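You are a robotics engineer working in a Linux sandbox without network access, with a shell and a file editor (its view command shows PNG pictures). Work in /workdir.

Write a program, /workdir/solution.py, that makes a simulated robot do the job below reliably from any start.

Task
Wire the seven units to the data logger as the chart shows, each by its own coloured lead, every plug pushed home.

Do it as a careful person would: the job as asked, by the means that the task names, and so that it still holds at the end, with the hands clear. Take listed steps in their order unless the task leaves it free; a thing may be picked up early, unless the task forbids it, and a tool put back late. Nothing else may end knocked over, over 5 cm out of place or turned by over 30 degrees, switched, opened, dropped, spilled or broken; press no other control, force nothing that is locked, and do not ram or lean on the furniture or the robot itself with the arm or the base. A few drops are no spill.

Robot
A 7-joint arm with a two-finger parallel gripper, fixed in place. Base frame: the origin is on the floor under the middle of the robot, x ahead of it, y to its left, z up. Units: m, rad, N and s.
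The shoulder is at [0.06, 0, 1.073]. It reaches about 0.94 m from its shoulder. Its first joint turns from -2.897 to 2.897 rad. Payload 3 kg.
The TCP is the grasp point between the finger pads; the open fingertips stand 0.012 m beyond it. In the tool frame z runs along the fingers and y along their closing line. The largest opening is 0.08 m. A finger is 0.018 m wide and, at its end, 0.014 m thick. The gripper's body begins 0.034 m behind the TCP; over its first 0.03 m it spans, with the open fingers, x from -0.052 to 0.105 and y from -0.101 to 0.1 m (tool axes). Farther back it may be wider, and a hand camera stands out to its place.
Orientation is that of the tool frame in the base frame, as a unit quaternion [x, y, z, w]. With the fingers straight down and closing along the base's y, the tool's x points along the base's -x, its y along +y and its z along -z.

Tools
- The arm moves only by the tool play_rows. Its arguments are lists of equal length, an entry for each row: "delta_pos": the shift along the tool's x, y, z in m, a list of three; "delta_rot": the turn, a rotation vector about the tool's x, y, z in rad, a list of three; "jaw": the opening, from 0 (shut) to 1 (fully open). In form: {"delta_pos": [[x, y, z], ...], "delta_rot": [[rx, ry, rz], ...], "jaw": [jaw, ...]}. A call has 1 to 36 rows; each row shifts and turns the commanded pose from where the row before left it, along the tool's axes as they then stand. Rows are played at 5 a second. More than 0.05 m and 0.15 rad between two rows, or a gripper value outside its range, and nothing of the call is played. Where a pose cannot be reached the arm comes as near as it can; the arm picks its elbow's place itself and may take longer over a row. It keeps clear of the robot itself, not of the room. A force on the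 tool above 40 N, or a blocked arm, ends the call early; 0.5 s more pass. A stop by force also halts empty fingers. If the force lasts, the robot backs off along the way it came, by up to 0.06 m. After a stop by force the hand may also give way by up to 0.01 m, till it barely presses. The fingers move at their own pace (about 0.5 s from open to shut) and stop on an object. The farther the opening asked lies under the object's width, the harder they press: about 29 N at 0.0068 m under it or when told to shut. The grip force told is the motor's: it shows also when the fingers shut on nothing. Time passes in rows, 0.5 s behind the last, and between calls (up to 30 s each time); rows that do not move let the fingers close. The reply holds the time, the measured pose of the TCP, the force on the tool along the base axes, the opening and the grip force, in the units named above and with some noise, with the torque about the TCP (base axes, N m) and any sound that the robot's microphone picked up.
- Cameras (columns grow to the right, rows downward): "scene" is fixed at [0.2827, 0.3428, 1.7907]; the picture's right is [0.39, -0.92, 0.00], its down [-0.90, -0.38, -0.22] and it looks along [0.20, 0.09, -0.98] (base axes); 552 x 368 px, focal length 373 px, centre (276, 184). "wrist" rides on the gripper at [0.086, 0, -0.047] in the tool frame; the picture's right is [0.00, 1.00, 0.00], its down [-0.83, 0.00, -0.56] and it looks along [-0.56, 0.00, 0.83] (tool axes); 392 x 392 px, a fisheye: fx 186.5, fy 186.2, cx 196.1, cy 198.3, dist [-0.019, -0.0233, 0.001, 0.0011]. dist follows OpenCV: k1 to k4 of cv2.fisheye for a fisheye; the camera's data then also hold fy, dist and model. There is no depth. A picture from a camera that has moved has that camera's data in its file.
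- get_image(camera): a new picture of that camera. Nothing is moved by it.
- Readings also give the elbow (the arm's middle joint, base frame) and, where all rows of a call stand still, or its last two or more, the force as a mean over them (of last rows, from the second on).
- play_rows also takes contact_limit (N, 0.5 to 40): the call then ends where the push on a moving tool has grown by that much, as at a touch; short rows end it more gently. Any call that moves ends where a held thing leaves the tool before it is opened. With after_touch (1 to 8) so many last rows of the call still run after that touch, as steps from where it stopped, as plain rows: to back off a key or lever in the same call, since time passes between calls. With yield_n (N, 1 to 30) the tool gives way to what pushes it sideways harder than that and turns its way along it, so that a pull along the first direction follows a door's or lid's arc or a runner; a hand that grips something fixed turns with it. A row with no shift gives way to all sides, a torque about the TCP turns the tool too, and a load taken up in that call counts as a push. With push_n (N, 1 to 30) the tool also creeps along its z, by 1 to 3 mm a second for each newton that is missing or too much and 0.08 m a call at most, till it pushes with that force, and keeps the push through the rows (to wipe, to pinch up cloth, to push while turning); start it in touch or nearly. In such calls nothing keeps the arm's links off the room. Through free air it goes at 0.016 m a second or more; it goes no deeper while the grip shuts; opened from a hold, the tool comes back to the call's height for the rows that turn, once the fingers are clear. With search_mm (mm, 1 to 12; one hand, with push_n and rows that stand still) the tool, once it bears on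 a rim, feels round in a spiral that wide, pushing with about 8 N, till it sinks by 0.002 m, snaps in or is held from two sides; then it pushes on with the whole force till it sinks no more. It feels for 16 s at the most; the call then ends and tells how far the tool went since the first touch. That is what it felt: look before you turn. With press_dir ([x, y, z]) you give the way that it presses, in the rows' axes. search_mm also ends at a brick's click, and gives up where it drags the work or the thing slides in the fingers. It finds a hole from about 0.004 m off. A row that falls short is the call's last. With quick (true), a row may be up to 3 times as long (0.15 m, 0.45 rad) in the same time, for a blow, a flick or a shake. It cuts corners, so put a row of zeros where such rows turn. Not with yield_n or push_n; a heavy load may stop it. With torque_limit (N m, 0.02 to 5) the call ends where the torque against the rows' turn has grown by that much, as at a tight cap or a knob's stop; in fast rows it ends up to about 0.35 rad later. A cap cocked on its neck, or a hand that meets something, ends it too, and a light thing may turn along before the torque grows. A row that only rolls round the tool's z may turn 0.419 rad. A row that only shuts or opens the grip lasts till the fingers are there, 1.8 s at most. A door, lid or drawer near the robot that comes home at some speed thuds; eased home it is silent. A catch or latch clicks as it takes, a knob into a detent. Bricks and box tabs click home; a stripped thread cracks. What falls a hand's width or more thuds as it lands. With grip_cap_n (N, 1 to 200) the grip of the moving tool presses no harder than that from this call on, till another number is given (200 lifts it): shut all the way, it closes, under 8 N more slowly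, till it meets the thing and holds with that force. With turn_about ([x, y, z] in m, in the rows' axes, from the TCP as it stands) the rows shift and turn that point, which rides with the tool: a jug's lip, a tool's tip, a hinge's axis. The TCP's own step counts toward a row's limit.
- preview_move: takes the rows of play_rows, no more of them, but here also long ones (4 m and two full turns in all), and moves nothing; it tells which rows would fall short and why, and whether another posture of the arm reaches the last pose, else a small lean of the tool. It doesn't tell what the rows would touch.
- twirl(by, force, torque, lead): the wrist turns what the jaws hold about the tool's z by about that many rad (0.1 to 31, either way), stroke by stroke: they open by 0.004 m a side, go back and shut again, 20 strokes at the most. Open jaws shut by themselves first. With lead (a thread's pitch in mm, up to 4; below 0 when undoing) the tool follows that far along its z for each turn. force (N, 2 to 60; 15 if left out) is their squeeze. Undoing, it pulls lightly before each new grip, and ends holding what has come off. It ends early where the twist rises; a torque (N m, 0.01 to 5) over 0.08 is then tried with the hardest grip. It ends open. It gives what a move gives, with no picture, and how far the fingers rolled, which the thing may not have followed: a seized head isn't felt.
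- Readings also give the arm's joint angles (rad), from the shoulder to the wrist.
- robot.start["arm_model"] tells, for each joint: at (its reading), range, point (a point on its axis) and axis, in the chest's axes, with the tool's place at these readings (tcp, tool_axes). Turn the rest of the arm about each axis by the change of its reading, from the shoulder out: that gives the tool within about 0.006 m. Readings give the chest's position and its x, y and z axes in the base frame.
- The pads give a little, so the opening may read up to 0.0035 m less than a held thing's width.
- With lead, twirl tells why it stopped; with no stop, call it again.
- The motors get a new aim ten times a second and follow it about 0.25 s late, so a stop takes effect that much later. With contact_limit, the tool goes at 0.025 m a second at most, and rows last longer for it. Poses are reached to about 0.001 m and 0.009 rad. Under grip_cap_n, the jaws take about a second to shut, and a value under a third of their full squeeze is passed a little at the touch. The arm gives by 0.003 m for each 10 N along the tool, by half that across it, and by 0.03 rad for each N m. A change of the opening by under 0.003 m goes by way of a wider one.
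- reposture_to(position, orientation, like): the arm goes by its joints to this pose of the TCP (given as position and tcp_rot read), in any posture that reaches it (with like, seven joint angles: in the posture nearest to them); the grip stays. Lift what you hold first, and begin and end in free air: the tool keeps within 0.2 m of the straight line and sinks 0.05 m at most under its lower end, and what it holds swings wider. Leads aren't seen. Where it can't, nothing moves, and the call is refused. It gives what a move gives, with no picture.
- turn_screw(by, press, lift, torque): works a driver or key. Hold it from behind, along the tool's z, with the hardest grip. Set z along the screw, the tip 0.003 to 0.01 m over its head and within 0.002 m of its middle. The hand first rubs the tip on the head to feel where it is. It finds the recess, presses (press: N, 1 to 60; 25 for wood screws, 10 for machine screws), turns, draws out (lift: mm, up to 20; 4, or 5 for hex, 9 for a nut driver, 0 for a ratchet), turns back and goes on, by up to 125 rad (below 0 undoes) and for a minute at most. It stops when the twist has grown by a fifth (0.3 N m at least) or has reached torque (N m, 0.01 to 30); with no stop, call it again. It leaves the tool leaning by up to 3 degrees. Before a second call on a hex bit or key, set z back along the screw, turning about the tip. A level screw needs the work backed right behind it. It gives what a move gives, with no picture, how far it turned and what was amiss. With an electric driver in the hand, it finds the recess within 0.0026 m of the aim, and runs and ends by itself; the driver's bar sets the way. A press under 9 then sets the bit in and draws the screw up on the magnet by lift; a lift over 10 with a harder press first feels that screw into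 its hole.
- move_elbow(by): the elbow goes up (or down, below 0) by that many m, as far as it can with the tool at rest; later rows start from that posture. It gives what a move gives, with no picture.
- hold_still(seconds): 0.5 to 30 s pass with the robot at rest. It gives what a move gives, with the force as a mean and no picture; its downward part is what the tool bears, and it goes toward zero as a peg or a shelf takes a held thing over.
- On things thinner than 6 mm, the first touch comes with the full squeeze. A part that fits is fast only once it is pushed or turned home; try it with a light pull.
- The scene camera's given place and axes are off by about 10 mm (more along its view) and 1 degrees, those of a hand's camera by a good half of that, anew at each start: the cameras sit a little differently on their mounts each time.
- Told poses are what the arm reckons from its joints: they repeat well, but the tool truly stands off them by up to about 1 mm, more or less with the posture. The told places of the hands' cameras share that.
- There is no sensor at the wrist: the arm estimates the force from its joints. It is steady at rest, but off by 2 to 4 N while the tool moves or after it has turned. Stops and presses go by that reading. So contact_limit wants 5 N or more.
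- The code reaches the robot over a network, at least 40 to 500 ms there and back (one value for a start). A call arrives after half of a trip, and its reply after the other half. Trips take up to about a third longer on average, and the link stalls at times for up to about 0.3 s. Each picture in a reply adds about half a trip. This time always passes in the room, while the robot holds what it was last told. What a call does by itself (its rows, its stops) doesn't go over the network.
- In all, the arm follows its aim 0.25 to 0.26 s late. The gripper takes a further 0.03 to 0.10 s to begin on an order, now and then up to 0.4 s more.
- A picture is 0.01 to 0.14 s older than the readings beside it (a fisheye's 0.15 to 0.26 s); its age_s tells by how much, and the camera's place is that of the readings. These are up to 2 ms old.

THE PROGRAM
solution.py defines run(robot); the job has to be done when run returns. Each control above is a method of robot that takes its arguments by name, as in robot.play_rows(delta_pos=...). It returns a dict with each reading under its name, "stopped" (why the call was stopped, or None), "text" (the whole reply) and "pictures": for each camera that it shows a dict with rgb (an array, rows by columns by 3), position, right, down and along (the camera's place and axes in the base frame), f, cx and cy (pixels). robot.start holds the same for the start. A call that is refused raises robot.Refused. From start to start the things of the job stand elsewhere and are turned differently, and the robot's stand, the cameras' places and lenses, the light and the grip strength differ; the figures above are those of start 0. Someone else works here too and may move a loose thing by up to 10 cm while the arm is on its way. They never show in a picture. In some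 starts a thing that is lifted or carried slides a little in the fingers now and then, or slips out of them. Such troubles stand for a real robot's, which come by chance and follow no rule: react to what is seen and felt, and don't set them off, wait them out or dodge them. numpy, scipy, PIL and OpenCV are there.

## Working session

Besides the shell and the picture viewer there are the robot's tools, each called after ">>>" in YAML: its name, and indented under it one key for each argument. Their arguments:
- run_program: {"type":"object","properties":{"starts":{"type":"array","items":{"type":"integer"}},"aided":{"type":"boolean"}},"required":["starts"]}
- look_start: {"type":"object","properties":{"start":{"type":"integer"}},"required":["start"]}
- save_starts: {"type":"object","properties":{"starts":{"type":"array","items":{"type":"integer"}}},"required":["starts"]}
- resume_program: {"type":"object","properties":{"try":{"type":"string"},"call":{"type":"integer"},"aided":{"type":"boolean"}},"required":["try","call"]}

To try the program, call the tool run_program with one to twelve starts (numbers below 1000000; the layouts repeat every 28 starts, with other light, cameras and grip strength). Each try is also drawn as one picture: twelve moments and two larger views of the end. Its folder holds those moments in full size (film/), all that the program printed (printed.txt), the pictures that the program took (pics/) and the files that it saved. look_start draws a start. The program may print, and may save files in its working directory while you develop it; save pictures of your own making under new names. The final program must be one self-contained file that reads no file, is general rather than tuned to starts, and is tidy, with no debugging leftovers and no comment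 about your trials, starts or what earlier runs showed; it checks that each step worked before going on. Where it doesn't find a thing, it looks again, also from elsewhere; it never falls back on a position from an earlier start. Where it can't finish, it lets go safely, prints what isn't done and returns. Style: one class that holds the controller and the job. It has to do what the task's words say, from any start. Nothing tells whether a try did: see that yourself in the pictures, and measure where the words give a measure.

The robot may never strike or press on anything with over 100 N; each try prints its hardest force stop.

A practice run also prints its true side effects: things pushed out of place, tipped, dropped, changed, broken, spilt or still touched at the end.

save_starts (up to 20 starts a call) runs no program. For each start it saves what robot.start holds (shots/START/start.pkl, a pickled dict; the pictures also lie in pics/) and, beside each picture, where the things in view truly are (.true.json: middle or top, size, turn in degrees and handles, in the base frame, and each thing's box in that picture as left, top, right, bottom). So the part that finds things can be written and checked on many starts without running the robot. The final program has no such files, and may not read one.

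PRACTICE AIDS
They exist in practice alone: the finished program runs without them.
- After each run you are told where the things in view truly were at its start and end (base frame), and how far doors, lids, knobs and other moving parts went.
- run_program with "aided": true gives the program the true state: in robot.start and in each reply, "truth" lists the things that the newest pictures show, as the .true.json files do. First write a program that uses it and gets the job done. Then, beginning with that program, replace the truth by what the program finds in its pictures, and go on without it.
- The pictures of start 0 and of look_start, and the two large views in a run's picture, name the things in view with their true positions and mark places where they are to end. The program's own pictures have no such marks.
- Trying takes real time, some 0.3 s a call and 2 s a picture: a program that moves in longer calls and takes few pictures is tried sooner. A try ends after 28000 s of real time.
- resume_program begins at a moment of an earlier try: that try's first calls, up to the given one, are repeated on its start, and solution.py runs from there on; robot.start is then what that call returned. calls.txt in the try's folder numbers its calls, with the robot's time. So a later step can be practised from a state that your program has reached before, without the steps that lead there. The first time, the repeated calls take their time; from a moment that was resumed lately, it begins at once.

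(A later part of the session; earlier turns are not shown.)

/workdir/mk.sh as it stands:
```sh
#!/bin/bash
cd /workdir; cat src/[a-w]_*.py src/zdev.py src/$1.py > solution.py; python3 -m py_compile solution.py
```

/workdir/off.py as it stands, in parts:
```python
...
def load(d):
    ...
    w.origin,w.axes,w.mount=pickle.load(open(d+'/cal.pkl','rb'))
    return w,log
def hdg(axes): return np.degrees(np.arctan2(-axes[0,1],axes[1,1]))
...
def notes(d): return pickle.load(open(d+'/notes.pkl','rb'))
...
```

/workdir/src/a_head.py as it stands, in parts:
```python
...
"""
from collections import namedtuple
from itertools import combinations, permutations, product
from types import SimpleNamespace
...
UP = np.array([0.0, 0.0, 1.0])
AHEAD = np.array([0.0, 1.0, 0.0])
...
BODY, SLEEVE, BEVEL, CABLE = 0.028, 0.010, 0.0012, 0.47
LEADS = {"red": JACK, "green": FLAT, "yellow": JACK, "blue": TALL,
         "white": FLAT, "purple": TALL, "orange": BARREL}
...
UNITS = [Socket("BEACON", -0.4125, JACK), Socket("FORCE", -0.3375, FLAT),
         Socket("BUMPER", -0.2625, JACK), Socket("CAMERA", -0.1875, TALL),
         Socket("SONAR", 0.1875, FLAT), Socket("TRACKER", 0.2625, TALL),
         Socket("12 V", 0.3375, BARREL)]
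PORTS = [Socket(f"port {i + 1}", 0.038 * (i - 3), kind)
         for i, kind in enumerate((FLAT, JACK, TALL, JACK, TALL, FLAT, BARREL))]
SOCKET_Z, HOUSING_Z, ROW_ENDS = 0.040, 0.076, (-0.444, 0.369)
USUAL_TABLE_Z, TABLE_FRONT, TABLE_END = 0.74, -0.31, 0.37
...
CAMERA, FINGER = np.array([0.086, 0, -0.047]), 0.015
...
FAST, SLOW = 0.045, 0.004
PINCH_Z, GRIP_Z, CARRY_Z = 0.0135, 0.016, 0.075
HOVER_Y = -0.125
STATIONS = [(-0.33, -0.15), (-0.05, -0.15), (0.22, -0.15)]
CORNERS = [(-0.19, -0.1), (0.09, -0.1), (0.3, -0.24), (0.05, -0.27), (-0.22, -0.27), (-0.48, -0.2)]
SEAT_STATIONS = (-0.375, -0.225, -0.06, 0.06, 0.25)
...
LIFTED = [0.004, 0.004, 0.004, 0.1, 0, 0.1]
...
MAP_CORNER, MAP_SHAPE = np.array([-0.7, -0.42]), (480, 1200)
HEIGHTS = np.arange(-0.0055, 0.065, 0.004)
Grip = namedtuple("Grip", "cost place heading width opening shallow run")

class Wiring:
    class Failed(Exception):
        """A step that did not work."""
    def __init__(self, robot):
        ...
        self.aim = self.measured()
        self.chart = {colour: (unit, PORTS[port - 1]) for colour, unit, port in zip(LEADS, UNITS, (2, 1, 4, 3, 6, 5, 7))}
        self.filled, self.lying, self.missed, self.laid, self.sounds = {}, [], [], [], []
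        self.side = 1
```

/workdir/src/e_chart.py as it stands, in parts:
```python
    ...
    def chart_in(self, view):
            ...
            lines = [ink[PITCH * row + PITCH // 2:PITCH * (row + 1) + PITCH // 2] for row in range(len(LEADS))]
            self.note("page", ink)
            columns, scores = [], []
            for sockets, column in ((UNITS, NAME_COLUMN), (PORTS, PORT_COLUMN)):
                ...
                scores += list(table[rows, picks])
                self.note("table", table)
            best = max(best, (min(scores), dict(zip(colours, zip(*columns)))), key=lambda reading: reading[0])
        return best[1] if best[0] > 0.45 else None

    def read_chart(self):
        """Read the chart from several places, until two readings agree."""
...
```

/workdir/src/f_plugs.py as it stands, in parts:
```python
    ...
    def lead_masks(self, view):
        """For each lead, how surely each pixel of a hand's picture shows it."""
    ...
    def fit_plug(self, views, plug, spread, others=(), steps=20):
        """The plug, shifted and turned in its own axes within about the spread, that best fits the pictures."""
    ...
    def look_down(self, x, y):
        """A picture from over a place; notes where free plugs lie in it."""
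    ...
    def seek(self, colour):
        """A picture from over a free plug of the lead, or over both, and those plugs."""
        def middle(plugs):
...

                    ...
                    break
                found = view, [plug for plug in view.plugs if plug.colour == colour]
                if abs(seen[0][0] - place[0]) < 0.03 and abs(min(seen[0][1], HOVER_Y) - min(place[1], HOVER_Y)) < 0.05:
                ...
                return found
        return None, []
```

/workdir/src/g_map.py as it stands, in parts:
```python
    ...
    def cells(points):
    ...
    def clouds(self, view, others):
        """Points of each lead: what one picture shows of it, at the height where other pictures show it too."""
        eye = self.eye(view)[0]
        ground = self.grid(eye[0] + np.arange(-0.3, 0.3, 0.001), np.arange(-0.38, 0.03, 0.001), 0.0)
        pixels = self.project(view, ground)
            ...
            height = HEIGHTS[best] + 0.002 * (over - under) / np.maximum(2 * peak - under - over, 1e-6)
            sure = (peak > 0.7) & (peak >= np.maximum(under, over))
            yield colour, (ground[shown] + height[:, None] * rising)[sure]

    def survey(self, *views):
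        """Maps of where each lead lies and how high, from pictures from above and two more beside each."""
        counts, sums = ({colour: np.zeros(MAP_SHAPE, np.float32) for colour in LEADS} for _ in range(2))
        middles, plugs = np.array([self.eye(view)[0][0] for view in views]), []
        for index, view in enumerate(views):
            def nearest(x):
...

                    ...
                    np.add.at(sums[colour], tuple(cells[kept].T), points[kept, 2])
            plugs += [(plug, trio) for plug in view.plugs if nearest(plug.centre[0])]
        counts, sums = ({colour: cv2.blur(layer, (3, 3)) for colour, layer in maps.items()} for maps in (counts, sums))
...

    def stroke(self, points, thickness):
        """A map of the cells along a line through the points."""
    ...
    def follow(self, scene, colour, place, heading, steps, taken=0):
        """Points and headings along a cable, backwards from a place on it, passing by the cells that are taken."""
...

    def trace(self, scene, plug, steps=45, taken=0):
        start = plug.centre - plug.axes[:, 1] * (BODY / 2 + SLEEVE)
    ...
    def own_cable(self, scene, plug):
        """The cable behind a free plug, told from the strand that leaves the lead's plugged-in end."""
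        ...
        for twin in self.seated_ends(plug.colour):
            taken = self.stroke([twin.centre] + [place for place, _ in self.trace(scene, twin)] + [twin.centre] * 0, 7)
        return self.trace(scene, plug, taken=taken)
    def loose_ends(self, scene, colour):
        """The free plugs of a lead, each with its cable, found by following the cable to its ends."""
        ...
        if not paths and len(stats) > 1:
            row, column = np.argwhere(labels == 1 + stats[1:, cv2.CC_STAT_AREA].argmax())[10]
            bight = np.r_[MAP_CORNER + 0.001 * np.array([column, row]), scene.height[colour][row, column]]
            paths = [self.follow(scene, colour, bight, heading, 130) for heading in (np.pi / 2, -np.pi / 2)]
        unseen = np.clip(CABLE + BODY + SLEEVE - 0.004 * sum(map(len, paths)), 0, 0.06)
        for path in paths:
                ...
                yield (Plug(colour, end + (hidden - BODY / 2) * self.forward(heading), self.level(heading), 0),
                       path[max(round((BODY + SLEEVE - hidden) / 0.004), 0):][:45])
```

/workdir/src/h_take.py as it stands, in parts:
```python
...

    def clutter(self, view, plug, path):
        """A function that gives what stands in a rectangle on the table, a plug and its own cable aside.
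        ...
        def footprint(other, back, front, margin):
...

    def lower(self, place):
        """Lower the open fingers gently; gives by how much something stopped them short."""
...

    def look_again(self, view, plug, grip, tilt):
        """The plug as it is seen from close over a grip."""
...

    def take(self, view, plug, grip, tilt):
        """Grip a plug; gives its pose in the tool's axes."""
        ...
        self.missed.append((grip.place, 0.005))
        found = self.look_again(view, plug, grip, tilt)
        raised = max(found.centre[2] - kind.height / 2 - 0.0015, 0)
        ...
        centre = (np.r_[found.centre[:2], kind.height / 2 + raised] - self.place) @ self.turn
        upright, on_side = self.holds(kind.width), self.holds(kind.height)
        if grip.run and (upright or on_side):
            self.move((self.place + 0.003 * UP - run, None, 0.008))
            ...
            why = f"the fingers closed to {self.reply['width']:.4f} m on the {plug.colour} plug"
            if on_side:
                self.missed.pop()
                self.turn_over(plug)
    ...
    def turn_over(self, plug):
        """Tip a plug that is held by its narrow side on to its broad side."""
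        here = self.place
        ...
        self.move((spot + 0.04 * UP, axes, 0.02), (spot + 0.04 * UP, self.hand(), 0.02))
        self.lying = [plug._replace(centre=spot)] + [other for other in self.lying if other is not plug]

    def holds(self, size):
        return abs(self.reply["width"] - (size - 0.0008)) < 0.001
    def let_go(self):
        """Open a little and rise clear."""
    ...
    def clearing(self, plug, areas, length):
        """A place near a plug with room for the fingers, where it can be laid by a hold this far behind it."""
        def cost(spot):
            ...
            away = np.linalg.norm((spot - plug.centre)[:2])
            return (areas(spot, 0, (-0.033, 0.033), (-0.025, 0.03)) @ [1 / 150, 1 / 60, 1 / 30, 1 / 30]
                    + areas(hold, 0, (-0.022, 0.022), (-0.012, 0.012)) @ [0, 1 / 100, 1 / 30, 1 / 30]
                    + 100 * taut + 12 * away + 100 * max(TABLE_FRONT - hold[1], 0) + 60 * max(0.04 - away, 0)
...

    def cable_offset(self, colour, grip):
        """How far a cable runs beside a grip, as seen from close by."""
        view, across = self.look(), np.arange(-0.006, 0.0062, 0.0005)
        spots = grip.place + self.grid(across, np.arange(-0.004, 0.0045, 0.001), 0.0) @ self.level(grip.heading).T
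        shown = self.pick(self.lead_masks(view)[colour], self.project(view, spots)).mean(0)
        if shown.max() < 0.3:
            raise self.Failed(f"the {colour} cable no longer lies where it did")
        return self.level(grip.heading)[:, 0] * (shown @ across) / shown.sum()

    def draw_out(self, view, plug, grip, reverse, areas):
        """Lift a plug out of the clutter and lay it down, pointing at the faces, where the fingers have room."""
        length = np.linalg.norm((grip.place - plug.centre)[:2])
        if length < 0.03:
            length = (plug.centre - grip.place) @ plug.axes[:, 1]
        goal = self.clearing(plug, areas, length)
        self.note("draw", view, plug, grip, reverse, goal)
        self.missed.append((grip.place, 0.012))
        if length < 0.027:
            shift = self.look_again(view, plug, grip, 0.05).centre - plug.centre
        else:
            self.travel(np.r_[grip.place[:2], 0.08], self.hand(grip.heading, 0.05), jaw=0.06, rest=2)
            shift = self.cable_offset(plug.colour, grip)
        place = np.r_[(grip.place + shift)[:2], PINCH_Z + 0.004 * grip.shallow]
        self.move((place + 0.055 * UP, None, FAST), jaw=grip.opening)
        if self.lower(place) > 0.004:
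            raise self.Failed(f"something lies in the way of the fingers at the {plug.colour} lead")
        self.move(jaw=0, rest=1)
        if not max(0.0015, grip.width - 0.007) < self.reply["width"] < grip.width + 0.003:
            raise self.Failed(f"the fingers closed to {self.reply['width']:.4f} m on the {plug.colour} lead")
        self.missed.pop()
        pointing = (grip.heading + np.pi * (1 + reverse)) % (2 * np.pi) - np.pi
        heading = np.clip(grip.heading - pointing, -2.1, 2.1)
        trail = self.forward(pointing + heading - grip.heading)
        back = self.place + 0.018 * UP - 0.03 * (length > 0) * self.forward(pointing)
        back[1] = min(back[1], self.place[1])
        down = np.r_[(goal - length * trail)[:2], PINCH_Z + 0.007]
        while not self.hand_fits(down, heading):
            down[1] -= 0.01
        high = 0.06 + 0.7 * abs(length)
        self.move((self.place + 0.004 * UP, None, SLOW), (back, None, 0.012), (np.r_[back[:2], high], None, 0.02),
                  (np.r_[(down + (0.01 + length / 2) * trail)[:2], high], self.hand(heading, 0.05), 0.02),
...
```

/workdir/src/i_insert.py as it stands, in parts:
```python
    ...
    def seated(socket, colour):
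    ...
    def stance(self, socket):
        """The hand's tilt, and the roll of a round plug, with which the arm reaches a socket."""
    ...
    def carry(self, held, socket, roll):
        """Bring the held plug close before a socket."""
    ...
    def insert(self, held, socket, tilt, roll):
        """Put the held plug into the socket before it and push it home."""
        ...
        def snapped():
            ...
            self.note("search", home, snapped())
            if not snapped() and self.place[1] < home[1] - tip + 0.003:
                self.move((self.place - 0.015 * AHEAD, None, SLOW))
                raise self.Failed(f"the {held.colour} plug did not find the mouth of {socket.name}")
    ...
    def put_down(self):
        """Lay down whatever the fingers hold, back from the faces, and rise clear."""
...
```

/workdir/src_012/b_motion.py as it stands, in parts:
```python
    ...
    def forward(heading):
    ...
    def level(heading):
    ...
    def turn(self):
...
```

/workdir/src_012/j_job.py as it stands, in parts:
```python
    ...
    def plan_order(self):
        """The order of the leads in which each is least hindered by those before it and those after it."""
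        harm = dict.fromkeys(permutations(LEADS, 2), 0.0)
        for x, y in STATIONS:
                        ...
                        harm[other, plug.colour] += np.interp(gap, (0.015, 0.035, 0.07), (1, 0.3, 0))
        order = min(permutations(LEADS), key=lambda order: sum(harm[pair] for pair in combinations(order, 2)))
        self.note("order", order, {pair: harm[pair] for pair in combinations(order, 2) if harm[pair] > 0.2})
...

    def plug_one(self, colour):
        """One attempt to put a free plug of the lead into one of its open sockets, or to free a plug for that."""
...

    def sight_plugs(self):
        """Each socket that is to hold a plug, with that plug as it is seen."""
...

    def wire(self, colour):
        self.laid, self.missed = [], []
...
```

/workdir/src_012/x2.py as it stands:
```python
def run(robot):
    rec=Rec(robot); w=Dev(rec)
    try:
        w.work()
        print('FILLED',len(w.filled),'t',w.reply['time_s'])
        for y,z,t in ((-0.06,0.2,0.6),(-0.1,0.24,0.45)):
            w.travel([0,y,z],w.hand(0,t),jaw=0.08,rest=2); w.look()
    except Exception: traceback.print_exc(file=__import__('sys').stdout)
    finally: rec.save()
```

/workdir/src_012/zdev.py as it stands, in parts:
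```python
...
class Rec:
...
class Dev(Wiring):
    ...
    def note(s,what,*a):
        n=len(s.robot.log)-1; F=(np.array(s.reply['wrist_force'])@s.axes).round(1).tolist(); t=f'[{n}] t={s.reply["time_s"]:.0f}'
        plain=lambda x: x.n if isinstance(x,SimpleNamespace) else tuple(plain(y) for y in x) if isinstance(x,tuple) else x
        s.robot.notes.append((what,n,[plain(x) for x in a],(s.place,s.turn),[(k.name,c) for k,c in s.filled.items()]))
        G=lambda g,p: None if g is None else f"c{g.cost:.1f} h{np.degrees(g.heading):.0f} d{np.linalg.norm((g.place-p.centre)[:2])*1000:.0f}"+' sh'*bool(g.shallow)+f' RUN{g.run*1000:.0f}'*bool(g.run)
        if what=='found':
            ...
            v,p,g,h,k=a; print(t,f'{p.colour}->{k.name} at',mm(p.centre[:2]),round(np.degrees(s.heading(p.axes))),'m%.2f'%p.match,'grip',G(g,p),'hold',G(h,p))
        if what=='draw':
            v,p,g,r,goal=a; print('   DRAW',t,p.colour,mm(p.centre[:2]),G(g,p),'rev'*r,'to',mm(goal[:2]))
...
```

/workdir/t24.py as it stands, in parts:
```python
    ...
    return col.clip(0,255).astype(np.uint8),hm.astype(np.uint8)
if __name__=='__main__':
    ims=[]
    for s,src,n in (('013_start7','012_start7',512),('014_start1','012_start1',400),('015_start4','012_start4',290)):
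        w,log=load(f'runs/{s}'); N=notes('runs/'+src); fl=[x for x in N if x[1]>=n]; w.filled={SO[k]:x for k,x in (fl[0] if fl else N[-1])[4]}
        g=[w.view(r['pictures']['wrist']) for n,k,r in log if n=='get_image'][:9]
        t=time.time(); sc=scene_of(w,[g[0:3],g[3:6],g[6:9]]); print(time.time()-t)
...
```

View /workdir/v/a.png

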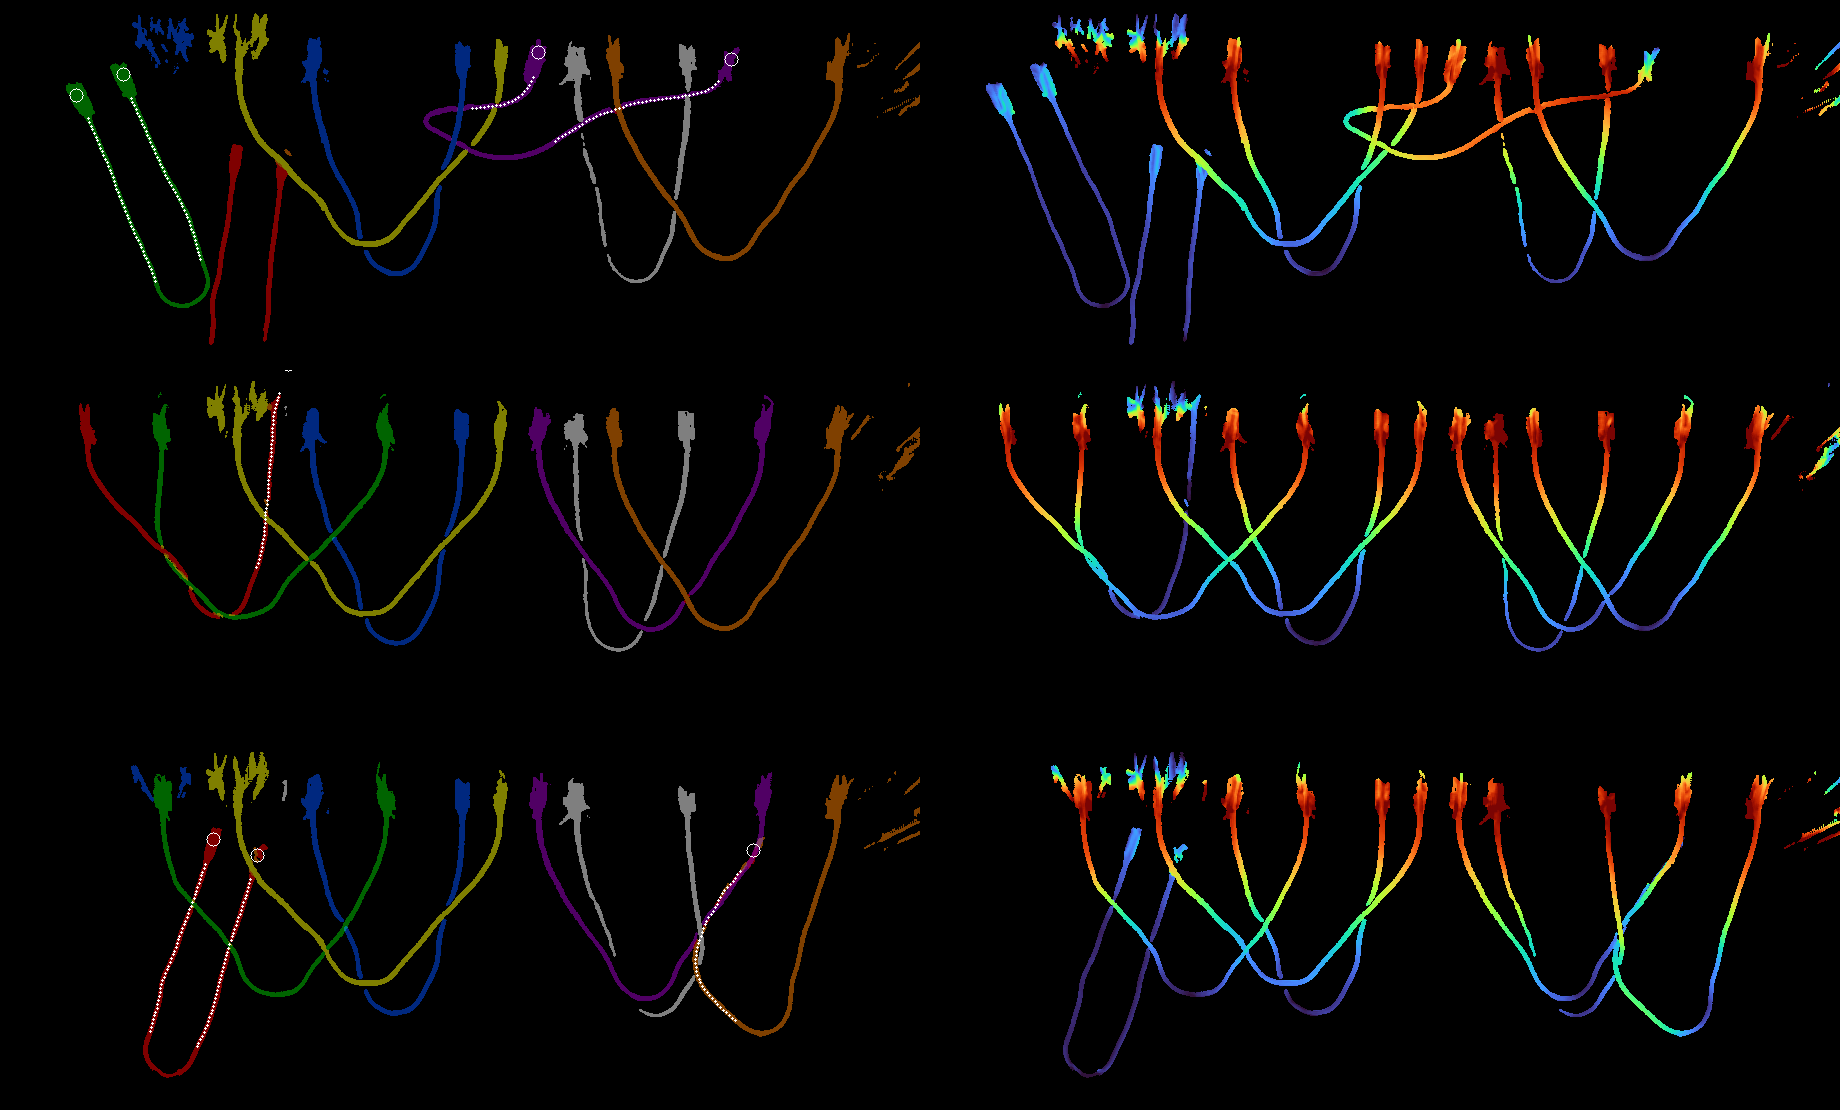

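```bash
cd /workdir && python3 - <<'EOF'
def sub(p,a,b,new):
    s=open(p).read(); i=s.index(a); j=s.index(b,i) if b else len(s); open(p,'w').write(s[:i]+new+s[j:])
def rep(p,a,b):
    s=open(p).read(); assert s.count(a)==1,(p,a,s.count(a)); open(p,'w').write(s.replace(a,b))

# ---- map
p='src/g_map.py'
rep(p,'''        middles, plugs = np.array([self.eye(view)[0][0] for view in views]), []
''','''        middles, plugs, seen = np.array([self.eye(view)[0][0] for view in views]), [], []
''')
sub(p,'            plugs += [(plug, trio)','    def stroke','''            plugs += [plug for plug in view.plugs if nearest(plug.centre[0])]
            seen += trio
        counts, sums = ({colour: cv2.blur(layer, (3, 3)) for colour, layer in maps.items()} for maps in (counts, sums))
        return SimpleNamespace(cover={colour: np.minimum(count / 2.4, 1) for colour, count in counts.items()},
                               height={colour: sums[colour] / (counts[colour] + 1e-6) for colour in LEADS},
                               plugs=plugs, views=seen)

    def survey_table(self):
        return self.survey(*[self.look_down(*place) for place in STATIONS])

''')
rep(p,"[place for place, _ in self.trace(scene, twin)] + [twin.centre] * 0, 7)","[place for place, _ in self.trace(scene, twin)], 7)")
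sub(p,'            row, column = np.argwhere','        unseen =','''            cells = np.argwhere(labels == 1 + stats[1:, cv2.CC_STAT_AREA].argmax())
            middle = cells[len(cells) // 8]
            way = np.linalg.svd(cells[np.linalg.norm(cells - middle, axis=1) < 10] - middle)[2][0]
            start = np.r_[MAP_CORNER + 0.001 * middle[::-1], scene.height[colour][tuple(middle)]]
            paths = [self.follow(scene, colour, start, np.arctan2(-way[1], way[0]) + turn, 130) for turn in (0, np.pi)]
''')

# ---- seek
p='src/f_plugs.py'
rep(p,'"""A picture from over a free plug of the lead, or over both, and those plugs."""','"""A picture from over a free plug of the lead, or over both, or None."""')
rep(p,"found = view, [plug for plug in view.plugs if plug.colour == colour]","found = view")
rep(p,"        return None, []","        return None")

# ---- take
p='src/h_take.py'
sub(p,'    def clutter(self','    def lower(self','''    def footprint(self, plug, back, front, margin):
        """A map of the cells under a plug, from so far behind its middle to so far before it."""
        half = LEADS[plug.colour].width / 2 + margin
        corners = plug.centre + np.array([[-half, -back, 0], [half, -back, 0], [half, front, 0], [-half, front, 0]]) @ plug.axes.T
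        return cv2.fillConvexPoly(np.zeros(MAP_SHAPE, np.float32), np.int32(self.cells(corners) * 16), 1, shift=4)

    def clutter(self, scene, plug, path):
        """A function that gives what stands in a rectangle over a floor, a plug and its own cable aside.

        It gives five areas in mm²: of flat, low and high cables, of loose plugs and of fixed things.
        """
        top, loose, fixed = np.zeros((3, *MAP_SHAPE), np.float32)
        fixed[round(-MAP_CORNER[1] / 0.001) - 1:] = 1
        for other in scene.plugs:
            if other.colour != plug.colour or np.linalg.norm(other.centre - plug.centre) > 0.012:
                loose += self.footprint(other, BODY / 2 + 0.003, BODY / 2 + LEADS[other.colour].tip, 0.001)
        for socket, colour in self.filled.items():
            fixed += self.footprint(self.seated(socket, colour), BODY / 2 + 0.022, BODY / 2, 0.003)
        body = self.footprint(plug, BODY / 2 + SLEEVE, BODY / 2 + 0.006, 0.005)
        own = {"white": self.footprint(plug, -BODY / 2, BODY / 2 + 0.02, 0.002)}
        own[plug.colour] = own.get(plug.colour, 0) + body + self.stroke([plug.centre] + [place for place, _ in path], 10)
        for colour, cover in scene.cover.items():
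            lead = cv2.morphologyEx(np.uint8((cover > 0.45) & (own.get(colour, 0) == 0)), cv2.MORPH_OPEN, np.ones((2, 2)))
            top = np.maximum(top, lead * np.maximum(scene.height[colour], 0.001))
            loose += cv2.morphologyEx(lead * (scene.height[colour] < 0.02), cv2.MORPH_OPEN,
                                      cv2.getStructuringElement(cv2.MORPH_ELLIPSE, (11, 11)))
        layers = np.dstack([top, 0.016 * (loose > 0), HOUSING_Z * (fixed > 0)]).astype(np.float32)

        def areas(centre, heading, across, along, floor=0.0):
            spots = centre + self.grid(np.arange(*across, 0.001), np.arange(*along, 0.001), 0.0) @ self.level(heading).T
            cable, plugs, things = (self.pick(layers, self.cells(spots), cv2.INTER_NEAREST) - floor).T
            raised, high = np.clip((cable - 0.005) / 0.003, 0, 1), np.clip((cable - 0.016) / 0.006, 0, 1)
            return np.sum([(cable > 0) - raised, raised - high, high, plugs > 0, things > 0], (1, 2))

        return areas

    def hand_fits(self, place, heading, floor=0.0):
        """Whether the hand, with its fingers down on a floor, stays clear of the devices and their plugs."""
        sine, cosine = np.sin(heading), np.cos(heading)
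        need = 0.004 + 0.1 * abs(sine) + max(0.022 * cosine, -0.11 * cosine)
        if floor < 0.008 and any(abs(socket.x - place[0] - 0.06 * np.sign(sine) * cosine) < 0.08 for socket in self.filled):
            need += 0.035 * abs(sine)
        return abs(heading) < 2.2 and -place[1] > need

    def rate_grip(self, areas, place, heading, width, skew, play, run=0.0, floor=0.0):
        """What it costs to close the fingers on something over a floor, sliding up to it by a run."""
        gap, thin = (width + 0.022 * abs(np.tan(skew))) / 2 + play, width < 0.006
        span = -gap - FINGER, gap + FINGER
        found = areas(place - run * self.forward(heading), heading + skew, span, (-0.01, 0.013), floor)
        cost = (2.5 if thin else 6) * skew ** 2 + 0.3 * (play < 0.004) + found @ (0, 1 / 12, 1 / 15, 1 / 3, 1 / 3)
        flat = found[0]
        if run:
            swept = areas(place, heading, span, (0.013 - run, 0.011))
            cost += 0.4 + 10 * run + swept @ (1 / 200, 1 / 25, 1 / 150, 1 / 80, 1 / 3)
            flat += swept[0]
        cost += flat / 8 if thin else min(flat / 20, 1)
        cost += sum(2 * (np.linalg.norm((place - spot)[:2]) < reach) for spot, reach in self.missed)
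        return Grip(cost, place, heading + skew, width, 2 * gap, flat > 8 and not thin, run, floor)

    def plan_grip(self, plug, areas):
        """The least hindered way to grip a plug for plugging it in, or None."""
        kind, heading, grips = LEADS[plug.colour], self.heading(plug.axes), []
        for run in (0, 0.02, 0.035, 0.05):
            ends = -BODY / 2 - run, BODY / 2 + kind.tip - run
            covered = areas(plug.centre, heading, (-kind.width / 2, kind.width / 2), ends)[1:3].sum()
            for skew, back, play, shift in product((0, -0.15, 0.15, -0.3, 0.3, -0.45, 0.45), (0.0025, 0, 0.006),
                                                   (0.005, 0.003), (0, -0.0015, 0.0015)):
                place = plug.centre + self.level(heading) @ [shift, -back, 0]
                if all(self.hand_fits(place - way * self.forward(heading), heading + skew) for way in (0, run)):
                    grip = self.rate_grip(areas, place, heading, kind.width, skew, play, run)
                    extra = covered / 20 + 100 * abs(back - 0.0025) + 200 * abs(shift)
                    grips.append(grip._replace(cost=grip.cost + extra))
        return min(grips, key=lambda grip: grip.cost, default=None)

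    def plan_hold(self, plug, path, areas):
        """The least hindered hold by which a plug can be drawn out: on its cable or, where it is seen, on itself."""
        kind = LEADS[plug.colour]
        holds = [(place, heading, 0.0045, 0.5 + 0.07 * i) for i, (place, heading) in enumerate(path)]
        if plug.match:
            holds += [(plug.centre - back * plug.axes[:, 1], self.heading(plug.axes), size, extra) for back, size, extra in (
                (0.003, kind.width, 0), (0.009, kind.width, 0), (0.014, kind.width, 0.3), (0.026, 0.008, 0.5),
                (-0.013, kind.width, 1.5), (-0.025, kind.mouth[0] - 0.001, 2))]
        grips = []
        for (place, heading, size, extra), skew, reverse in product(holds, np.linspace(-0.75, 0.75, 7), (0, 1)):
            facing, floor = (heading + np.pi * (1 + reverse)) % (2 * np.pi) - np.pi, max(place[2] - 0.008, 0)
            if self.hand_fits(place, facing + skew, floor) and place[1] > TABLE_FRONT and place[0] < TABLE_END:
                grip = self.rate_grip(areas, place, facing, size, skew, 0.0035, floor=floor)
                behind = areas(place, heading, (-0.018, 0.018), (-0.035, -0.009), floor) @ (0, 0.01, 0.01, 0.017, 0.017)
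                grips.append((grip._replace(cost=grip.cost + extra + reverse + behind), reverse))
        return min(grips, key=lambda hold: hold[0].cost, default=(None, 0))

''')
sub(p,'    def look_again(self','    def take(self','''    def refit(self, scene, plug, *views):
        others = [other for other in scene.plugs if np.linalg.norm(other.centre - plug.centre) > 0.012]
        return self.fit_plug(views, plug, LIFTED, others)

    def look_again(self, scene, plug, grip, tilt):
        """The plug as it is seen from close over a grip."""
        self.travel(np.r_[grip.place[:2], 0.08], self.hand(grip.heading, tilt), jaw=0.06, rest=2)
        near = self.look()
        found = self.refit(scene, plug, scene.views[0], near)
        self.note("near", near, plug, found)
        if found.match < plug.match - 0.35 or np.linalg.norm((found.centre - plug.centre)[:2]) > 0.008:
            raise self.Failed(f"the {plug.colour} plug no longer lies where it did")
        return found

''')
rep(p,'def take(self, view, plug, grip, tilt)','def take(self, scene, plug, grip, tilt)')
rep(p,'found = self.look_again(view, plug, grip, tilt)','found = self.look_again(scene, plug, grip, tilt)')
rep(p,'''        upright, on_side = self.holds(kind.width), self.holds(kind.height)
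''','''        upright = self.holds(kind.width)
        on_side = self.holds(kind.height) or self.holds(np.hypot(kind.width, kind.height) - 0.0005)
''')
rep(p,'''            if on_side:
                self.missed.pop()''','''            if on_side and not kind.round:
                self.missed.pop()''')
rep(p,'"""Tip a plug that is held by its narrow side on to its broad side."""','"""Tip a plug that stands on its narrow side or on an edge on to its broad side."""')
rep(p,'self.lying = [plug._replace(centre=spot)] + [other for other in self.lying if other is not plug]','self.moved(plug, spot)')
rep(p,'''    def holds(self, size):''','''    def moved(self, plug, *places):
        """Note that a plug has left its place, and where it is to be sought now."""
        self.lying = [plug._replace(centre=place) for place in places] + [
            other for other in self.lying if np.linalg.norm(other.centre - plug.centre) > 0.012]

    def holds(self, size):''')
rep(p,'[1 / 150, 1 / 60, 1 / 30, 1 / 30]','[1 / 150, 1 / 50, 1 / 60, 1 / 30, 1 / 30]')
rep(p,'[0, 1 / 100, 1 / 30, 1 / 30]','[0, 1 / 100, 1 / 100, 1 / 30, 1 / 30]')
sub(p,'    def cable_offset(self',None,'''    def cable_offset(self, colour, grip):
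        """How far a cable runs beside a grip, as seen from close by."""
        self.travel(np.r_[grip.place[:2], 0.08 + 0.7 * grip.floor], self.hand(grip.heading, 0.05), jaw=0.06, rest=2)
        view, across = self.look(), np.arange(-0.007, 0.0072, 0.0005)
        spots = grip.place + self.grid(across, np.arange(-0.003, 0.0035, 0.001), 0.0) @ self.level(grip.heading).T
        shown = self.pick(self.lead_masks(view)[colour], self.project(view, spots)).mean(0)
        if shown.max() < 0.25:
            raise self.Failed(f"the {colour} cable no longer lies where it did")
        return self.level(grip.heading)[:, 0] * (shown @ across) / shown.sum()

    def draw_out(self, scene, plug, grip, reverse, areas):
        """Lift a plug out of the clutter and lay it down, pointing at the faces, where the fingers have room."""
        length = np.linalg.norm((grip.place - plug.centre)[:2])
        if length < 0.03:
            length = (plug.centre - grip.place) @ plug.axes[:, 1]
        goal = self.clearing(plug, areas, length)
        self.note("draw", scene, plug, grip, reverse, goal)
        self.missed.append((grip.place, 0.012))
        if length < 0.027 and plug.match:
            shift = self.look_again(scene, plug, grip, 0.05).centre - plug.centre
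        else:
            shift = self.cable_offset(plug.colour, grip)
        place = np.r_[(grip.place + shift)[:2], grip.floor + PINCH_Z + 0.004 * grip.shallow]
        self.move((place + 0.055 * UP, None, FAST), jaw=grip.opening)
        if self.lower(place) > 0.004:
            raise self.Failed(f"something lies in the way of the fingers at the {plug.colour} lead")
        self.move(jaw=0, rest=1)
        if not max(0.0015, grip.width - 0.007) < self.reply["width"] < grip.width + 0.003:
            raise self.Failed(f"the fingers closed to {self.reply['width']:.4f} m on the {plug.colour} lead")
        self.missed.pop()
        pointing = (grip.heading + np.pi * (1 + reverse)) % (2 * np.pi) - np.pi
        heading = np.clip(grip.heading - pointing, -2.1, 2.1)
        trail = self.forward(pointing + heading - grip.heading)
        back = self.place + 0.018 * UP - (0.03 + max(plug.centre[1] + 0.01, 0)) * (length > 0) * self.forward(pointing)
        back[1] = min(back[1], self.place[1])
        down = np.r_[(goal - length * trail)[:2], PINCH_Z + 0.007]
        while not self.hand_fits(down, heading):
            down[1] -= 0.01
        high = 0.06 + max(0.7 * abs(length), 2 * grip.floor)
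        self.laid.append(goal)
        self.moved(plug, down + length * trail)
        if not self.move((self.place + 0.004 * UP, None, SLOW), (back, None, 0.012), (np.r_[back[:2], high], None, 0.02),
                         (np.r_[(down + (0.01 + length / 2) * trail)[:2], high], self.hand(heading, 0.05), 0.02),
                         (down + 0.012 * UP + 0.008 * trail, None, 0.012)):
            raise self.Failed(f"the {plug.colour} lead caught on its way")
        self.move((down, None, SLOW), contact_limit=6)
        self.let_go()
''')

# ---- insert
p='src/i_insert.py'
rep(p,'''            if not snapped() and self.place[1] < home[1] - tip + 0.003:
                self.move((self.place - 0.015 * AHEAD, None, SLOW))''','''            astray = np.linalg.norm((self.place - home)[::2]) > 0.006
            if not snapped() and (astray or self.place[1] < home[1] - tip + 0.003):
                self.move((np.r_[self.place[0], home[1] - tip - 0.012, self.place[2]], None, SLOW))''')

# ---- head
p='src/a_head.py'
rep(p,'opening shallow run")','opening shallow run floor")')
rep(p,'''        self.chart = {colour: (unit, PORTS[port - 1]) for colour, unit, port in zip(LEADS, UNITS, (2, 1, 4, 3, 6, 5, 7))}
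        self.filled, self.lying,''','''        self.chart, self.filled = {}, {}
        self.lying,''')
rep(p,'= {}, [], [], [], []','= [], [], [], []')
rep(p,'from collections import namedtuple','from collections import Counter, namedtuple')

# ---- job
p='src/j_job.py'
sub(p,'        harm = dict.fromkeys','        order = min','''        harm, scene = dict.fromkeys(permutations(LEADS, 2), 0.0), self.survey_table()
        for plug in scene.plugs:
            beside = self.footprint(plug, 0.014, 0.02, 0.018)
            cable = self.stroke([plug.centre] + [place for place, _ in self.trace(scene, plug)], 1)
            for other, cover in scene.cover.items():
                if other != plug.colour:
                    harm[plug.colour, other] += min((cover * beside).sum() / 300, 0.6) + 0.25 * (cover * cable).sum() / 4.5
                    gap = np.linalg.norm(self.course(other) - plug.centre[:2], axis=1).min()
                    harm[other, plug.colour] += np.interp(gap, (0.015, 0.035, 0.07), (1, 0.3, 0))
''')
sub(p,'    def plug_one(self','    def sight_plugs','''    def choices(self, scene, plug, path, socket):
        """The ways to go on with a free plug, each with its cost: to plug it in, or to draw it out first."""
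        areas = self.clutter(scene, plug, path)
        grip = self.plan_grip(plug, areas) if plug.match else None
        hold, reverse = self.plan_hold(plug, path, areas)
        self.note("plan", scene, plug, grip, hold, socket)
        merit = 10 * abs(socket.x - plug.centre[0]) - 10 * max(0.8 - plug.match, 0)
        if grip:
            yield grip.cost + len(self.missed) - merit, partial(self.plug_in, scene, plug, grip, socket)
        if hold:
            yield hold.cost + 2.5 + 1.5 * len(self.laid) - merit, partial(self.draw_out, scene, plug, hold, reverse, areas)

    def plug_in(self, scene, plug, grip, socket):
        tilt, roll = self.stance(socket)
        held = self.take(scene, plug, grip, tilt)
        self.moved(plug)
        self.carry(held, socket, roll)
        self.insert(held, socket, tilt, roll)
        self.laid, self.missed = [], []

    def advance(self, colour):
        """One attempt to put a free plug of the lead into one of its open sockets, or to free a plug for that."""
        view, ends, choices = self.seek(colour), self.open_ends(colour), []
        if view:
            scene = self.survey(view)
            plugs = [self.refit(scene, plug, *scene.views) for plug in scene.plugs if plug.colour == colour]
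            self.note("refit", scene, *plugs)
            plugs = sorted((plug for plug in plugs if plug.match > 0.45 and plug.centre[2] < 0.017),
                           key=lambda plug: plug.centre[0])
            if len(plugs) == 1:
                ends = [max(ends, key=lambda end: abs(end.x - plugs[0].centre[0]))]
            for plug, socket in zip(plugs, ends):
                choices += self.choices(scene, plug, self.own_cable(scene, plug), socket)
        if not choices:
            scene = self.survey_table()
            for plug, path in self.loose_ends(scene, colour):
                choices += self.choices(scene, plug, path, min(ends, key=lambda end: abs(end.x - plug.centre[0])))
        if not choices:
            raise self.Failed(f"no hold was found on the {colour} lead")
        min(choices, key=lambda choice: choice[0])[1]()

''')
sub(p,'    def wire(self',None,'''    def wire(self, order):
        """Plug in lead after lead; one that keeps failing waits until the others have had their turn."""
        tries, last, inspected = Counter(), None, False
        while True:
            waiting = [colour for colour in order if self.open_ends(colour) and tries[colour] < TRIES]
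            if inspected and not waiting:
                return
            inspected = not waiting or "pop" in self.sounds
            if inspected:
                self.inspect()
                continue
            colour = min(waiting, key=lambda colour: tries[colour] // 8)
            if colour != last:
                self.laid, self.missed, last = [], [], colour
            tries[colour] += 1
            try:
                self.advance(colour)
            except self.Failed as why:
                print(why)
                self.put_down()

    def work(self):
        try:
            self.find_devices()
            self.note("found")
            self.read_chart()
            self.wire(self.plan_order())
        except (self.Failed, self.robot.Refused) as why:
            print(why)
            self.put_down()
        self.move((np.r_[self.place[:2], max(self.place[2], 0.2)], None, FAST), jaw=0.08, rest=1)
        if not self.chart:
            print("Not done: no unit is wired.")
        for colour in self.chart:
            for socket in self.open_ends(colour):
                print(f"Not done: the {colour} lead is not plugged into {socket.name}.")
''')
rep('src/a_head.py','from itertools','from functools import partial\nfrom itertools')
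rep('src/a_head.py','HOVER_Y = -0.125\n','HOVER_Y = -0.125\nTRIES = 24\n')
rep('src/e_chart.py','''            self.note("page", ink)
''','')
rep('src/e_chart.py','''                self.note("table", table)
''','')

# ---- dev
p='src/zdev.py'
rep(p,"plain=lambda x: x.n if isinstance(x,SimpleNamespace)","plain=lambda x: (x.n if hasattr(x,'n') else [v.n for v in x.views]) if isinstance(x,SimpleNamespace)")
rep(p,"+f' RUN{g.run*1000:.0f}'*bool(g.run)","+f' RUN{g.run*1000:.0f}'*bool(g.run)+f' fl{g.floor*1000:.0f}'*bool(g.floor>0.001)")
rep(p,"        if what=='draw':","""        if what=='refit':
            for q in a[1:]:
                if q.match<0.6 or q.centre[2]>0.011: print('   REFIT',q.colour,mm(q.centre),'m%.2f'%q.match)
        if what=='draw':""")
open('src/x2.py','w').write('''def run(robot):
    import contextlib, sys
    rec=Rec(robot); w=Dev(rec)
    with open('dev.txt','w',buffering=1) as f, contextlib.redirect_stdout(f):
        try: w.work()
        except Exception: traceback.print_exc(file=sys.stdout)
        finally: rec.save()
    L=open('dev.txt').read().splitlines()
    print('FILLED',len(w.filled),'draws',sum('DRAW' in l for l in L),'pops',sum('HEARD' in l for l in L),'notes',sum(l[:1] not in ' [' for l in L)-2,'Traceback'*any('Traceback' in l for l in L))
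''')
rep('off.py',"    return w,log","    w.chart={c:(u,S.PORTS[p-1]) for c,u,p in zip(S.LEADS,S.UNITS,(2,1,4,3,6,5,7))}; w.note=lambda *a:None\n    return w,log")
EOF
./mk.sh x2; cat > t25.py <<'EOF'
from t24 import *
def show(w,sc,colour,virtual=False):
    out=[]
    if virtual: L=list(w.loose_ends(sc,colour))
    else: L=[(q,w.own_cable(sc,q)) for q in [w.refit(sc,p,*sc.views[:3]) for p in sc.plugs if p.colour==colour]]
    col,hm=pics(sc)
    for p,path in L:
        t=time.time(); A=w.clutter(sc,p,path); g=w.plan_grip(p,A) if p.match else None; h,rev=w.plan_hold(p,path,A)
        goal=None if h is None else w.clearing(p,A,np.linalg.norm((h.place-p.centre)[:2]))
        Ly=[x.cell_contents for x in A.__closure__ if getattr(x.cell_contents,'dtype',0)==np.float32][0]
        im=cv2.applyColorMap(np.uint8(np.clip(Ly[...,0]/0.03,0,1)*255),cv2.COLORMAP_TURBO)*(Ly[...,:1]>0)
        im[Ly[...,1]>0]=(200,200,200); im[Ly[...,2]>0]=(90,90,90)
        own=(im.sum(2)==0)&(col.sum(2)>0); im[own]=(70,40,70)
        im=cv2.resize(im,None,fx=1.5,fy=1.5,interpolation=cv2.INTER_NEAREST); px=lambda q:(w.cells(q)*1.5).astype(np.int32)
        for q,c in ((g,(0,255,0)),(h,(255,0,255))):
            if q is None: continue
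            for sg in (-1,1):
                R=np.array([[sg*q.opening/2,-.009,0],[sg*(q.opening/2+.014),-.009,0],[sg*(q.opening/2+.014),.009,0],[sg*q.opening/2,.009,0]])@w.level(q.heading).T+q.place
                cv2.polylines(im,[px(R),px(R-q.run*p.axes[:,1])],True,c,1)
        for pt,_ in path: cv2.circle(im,tuple(px(pt).tolist()),1,(255,255,255),-1)
        cv2.circle(im,tuple(px(p.centre).tolist()),4,(255,255,255),-1)
        if goal is not None: cv2.circle(im,tuple(px(goal).tolist()),8,(255,255,255),2)
        x=int(np.clip(px(p.centre)[0],230,1560)); im=im[170:660,x-230:x+230][::-1].copy()
        cv2.putText(im,f"{colour} m{p.match:.2f} z{p.centre[2]*1000:.0f} grip {'-' if g is None else round(float(g.cost),1)} hold {'-' if h is None else round(float(h.cost),1)} r{rev} {time.time()-t:.1f}s",(5,480),0,0.55,(255,255,255),1)
        out.append(im)
    return out
def save(ims,C=4):
    while len(ims)%C: ims.append(ims[0]*0)
    cv2.imwrite('v/a.png',np.vstack([np.hstack(ims[i:i+C]) for i in range(0,len(ims),C)]))
if __name__=='__main__':
    ims=[]
    for s,src,n,jobs in (('013_start7','012_start7',512,[('red',0),('purple',2),('purple',None)]),('014_start1','012_start1',400,[('red',None)]),('015_start4','012_start4',290,[('red',0),('orange',2)])):
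        w,log=load(f'runs/{s}'); N=notes('runs/'+src); fl=[x for x in N if x[1]>=n]; w.filled={SO[k]:x for k,x in (fl[0] if fl else N[-1])[4]}
        g=[w.view(r['pictures']['wrist']) for n,k,r in log if n=='get_image'][:9]; T=[g[0:3],g[3:6],g[6:9]]
        for c,i in jobs: ims+=show(w,scene_of(w,T if i is None else [T[i]]),c,i is None)
    save(ims)
EOF
python3 t25.py
```

```text
(no output)
```

View /workdir/v/a.png

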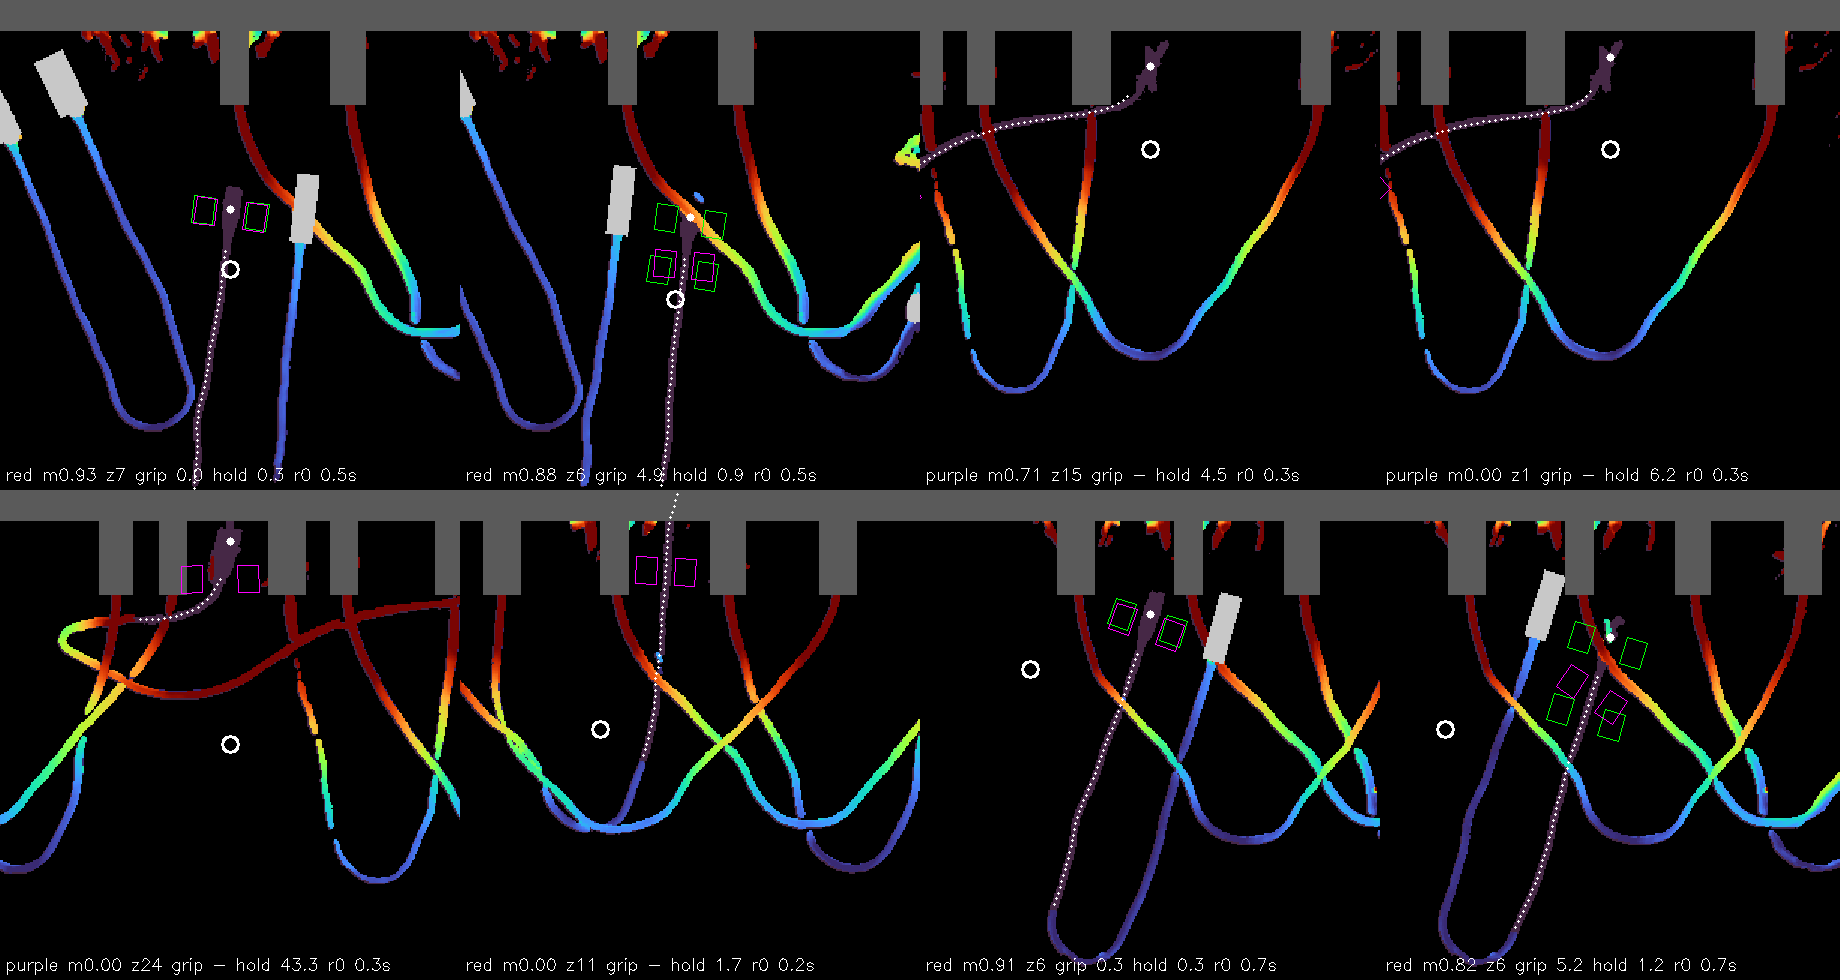

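```bash
cd /workdir && python3 - <<'EOF'
def rep(p,a,b):
    s=open(p).read(); assert s.count(a)==1,(p,a,s.count(a)); open(p,'w').write(s.replace(a,b))
p='src/g_map.py'
rep(p,'''            sure = (peak > 0.7) & (peak >= np.maximum(under, over))
''','''            on_face = (ground[shown][:, 1] > 0) & (height > 0.018)
            sure = (peak > 0.7) & (peak >= np.maximum(under, over)) & ~on_face
''')
rep(p,'''        ground = self.grid(eye[0] + np.arange(-0.3, 0.3, 0.001), np.arange''','''        ground = self.grid(np.arange(eye[0] - 0.3, min(eye[0] + 0.3, TABLE_END + 0.04), 0.001), np.arange''')
rep(p,'steps=45, taken=0','steps=55, taken=0')
rep(p,'):][:45])','):][:55])')
EOF
./mk.sh x2; python3 t24.py | cut -c1-100
```

```text
5.510979890823364
red [-264.6, -116.9, 6.9] 6 33 [7, 7, 7, 6, 6, 6, 6, 5, 5, 4, 4, 4, 3, 3, 3, 3, 3, 3, 3, 3, 3, 3, 3,
green [-423.6, -55.1, 5.4] 42 55 [8, 8, 7, 6, 6, 6, 5, 5, 4, 4, 4, 4, 4, 4, 3, 3, 3, 3, 3, 3, 3, 3, 
green [-376.7, -34.7, 1.8] 11 48 [7, 7, 6, 6, 6, 6, 6, 5, 5, 5, 4, 4, 3, 3, 3, 3, 3, 3, 3, 3, 3, 3, 
purple [234.3, -14.4, 4.0] -31 55 [25, 27, 30, 31, 34, 35, 37, 39, 40, 41, 41, 42, 42, 42, 42, 41, 4
purple [32.1, -34.2, 26.0] -3 43 [33, 34, 34, 35, 35, 35, 34, 34, 35, 35, 35, 35, 34, 34, 34, 35, 32
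3.999986171722412
red [-211.7, 45.5, 11.2] -17 55 [11, 11, 10, 9, 9, 8, 7, 7, 7, 6, 5, 5, 4, 4, 4, 4, 4, 3, 3, 3, 4, 4
4.250015020370483
red [-242.9, -76.7, 7.6] -28 55 [5, 5, 5, 4, 4, 4, 4, 3, 3, 2, 2, 2, 2, 2, 2, 2, 2, 2, 2, 2, 1, 1, 1
red [-286.0, -61.0, 6.2] -23 49 [5, 5, 5, 4, 4, 4, 3, 3, 3, 2, 4, 4, 3, 2, 2, 1, 1, 1, 1, 1, 1, 1, 1
orange [253.9, -70.3, 2.7] -26 55 [-2, -2, 12, 12, 12, 12, 10, 7, 6, 4, 7, 7, 7, 7, 7, 7, 7, 7, 7, 7
```

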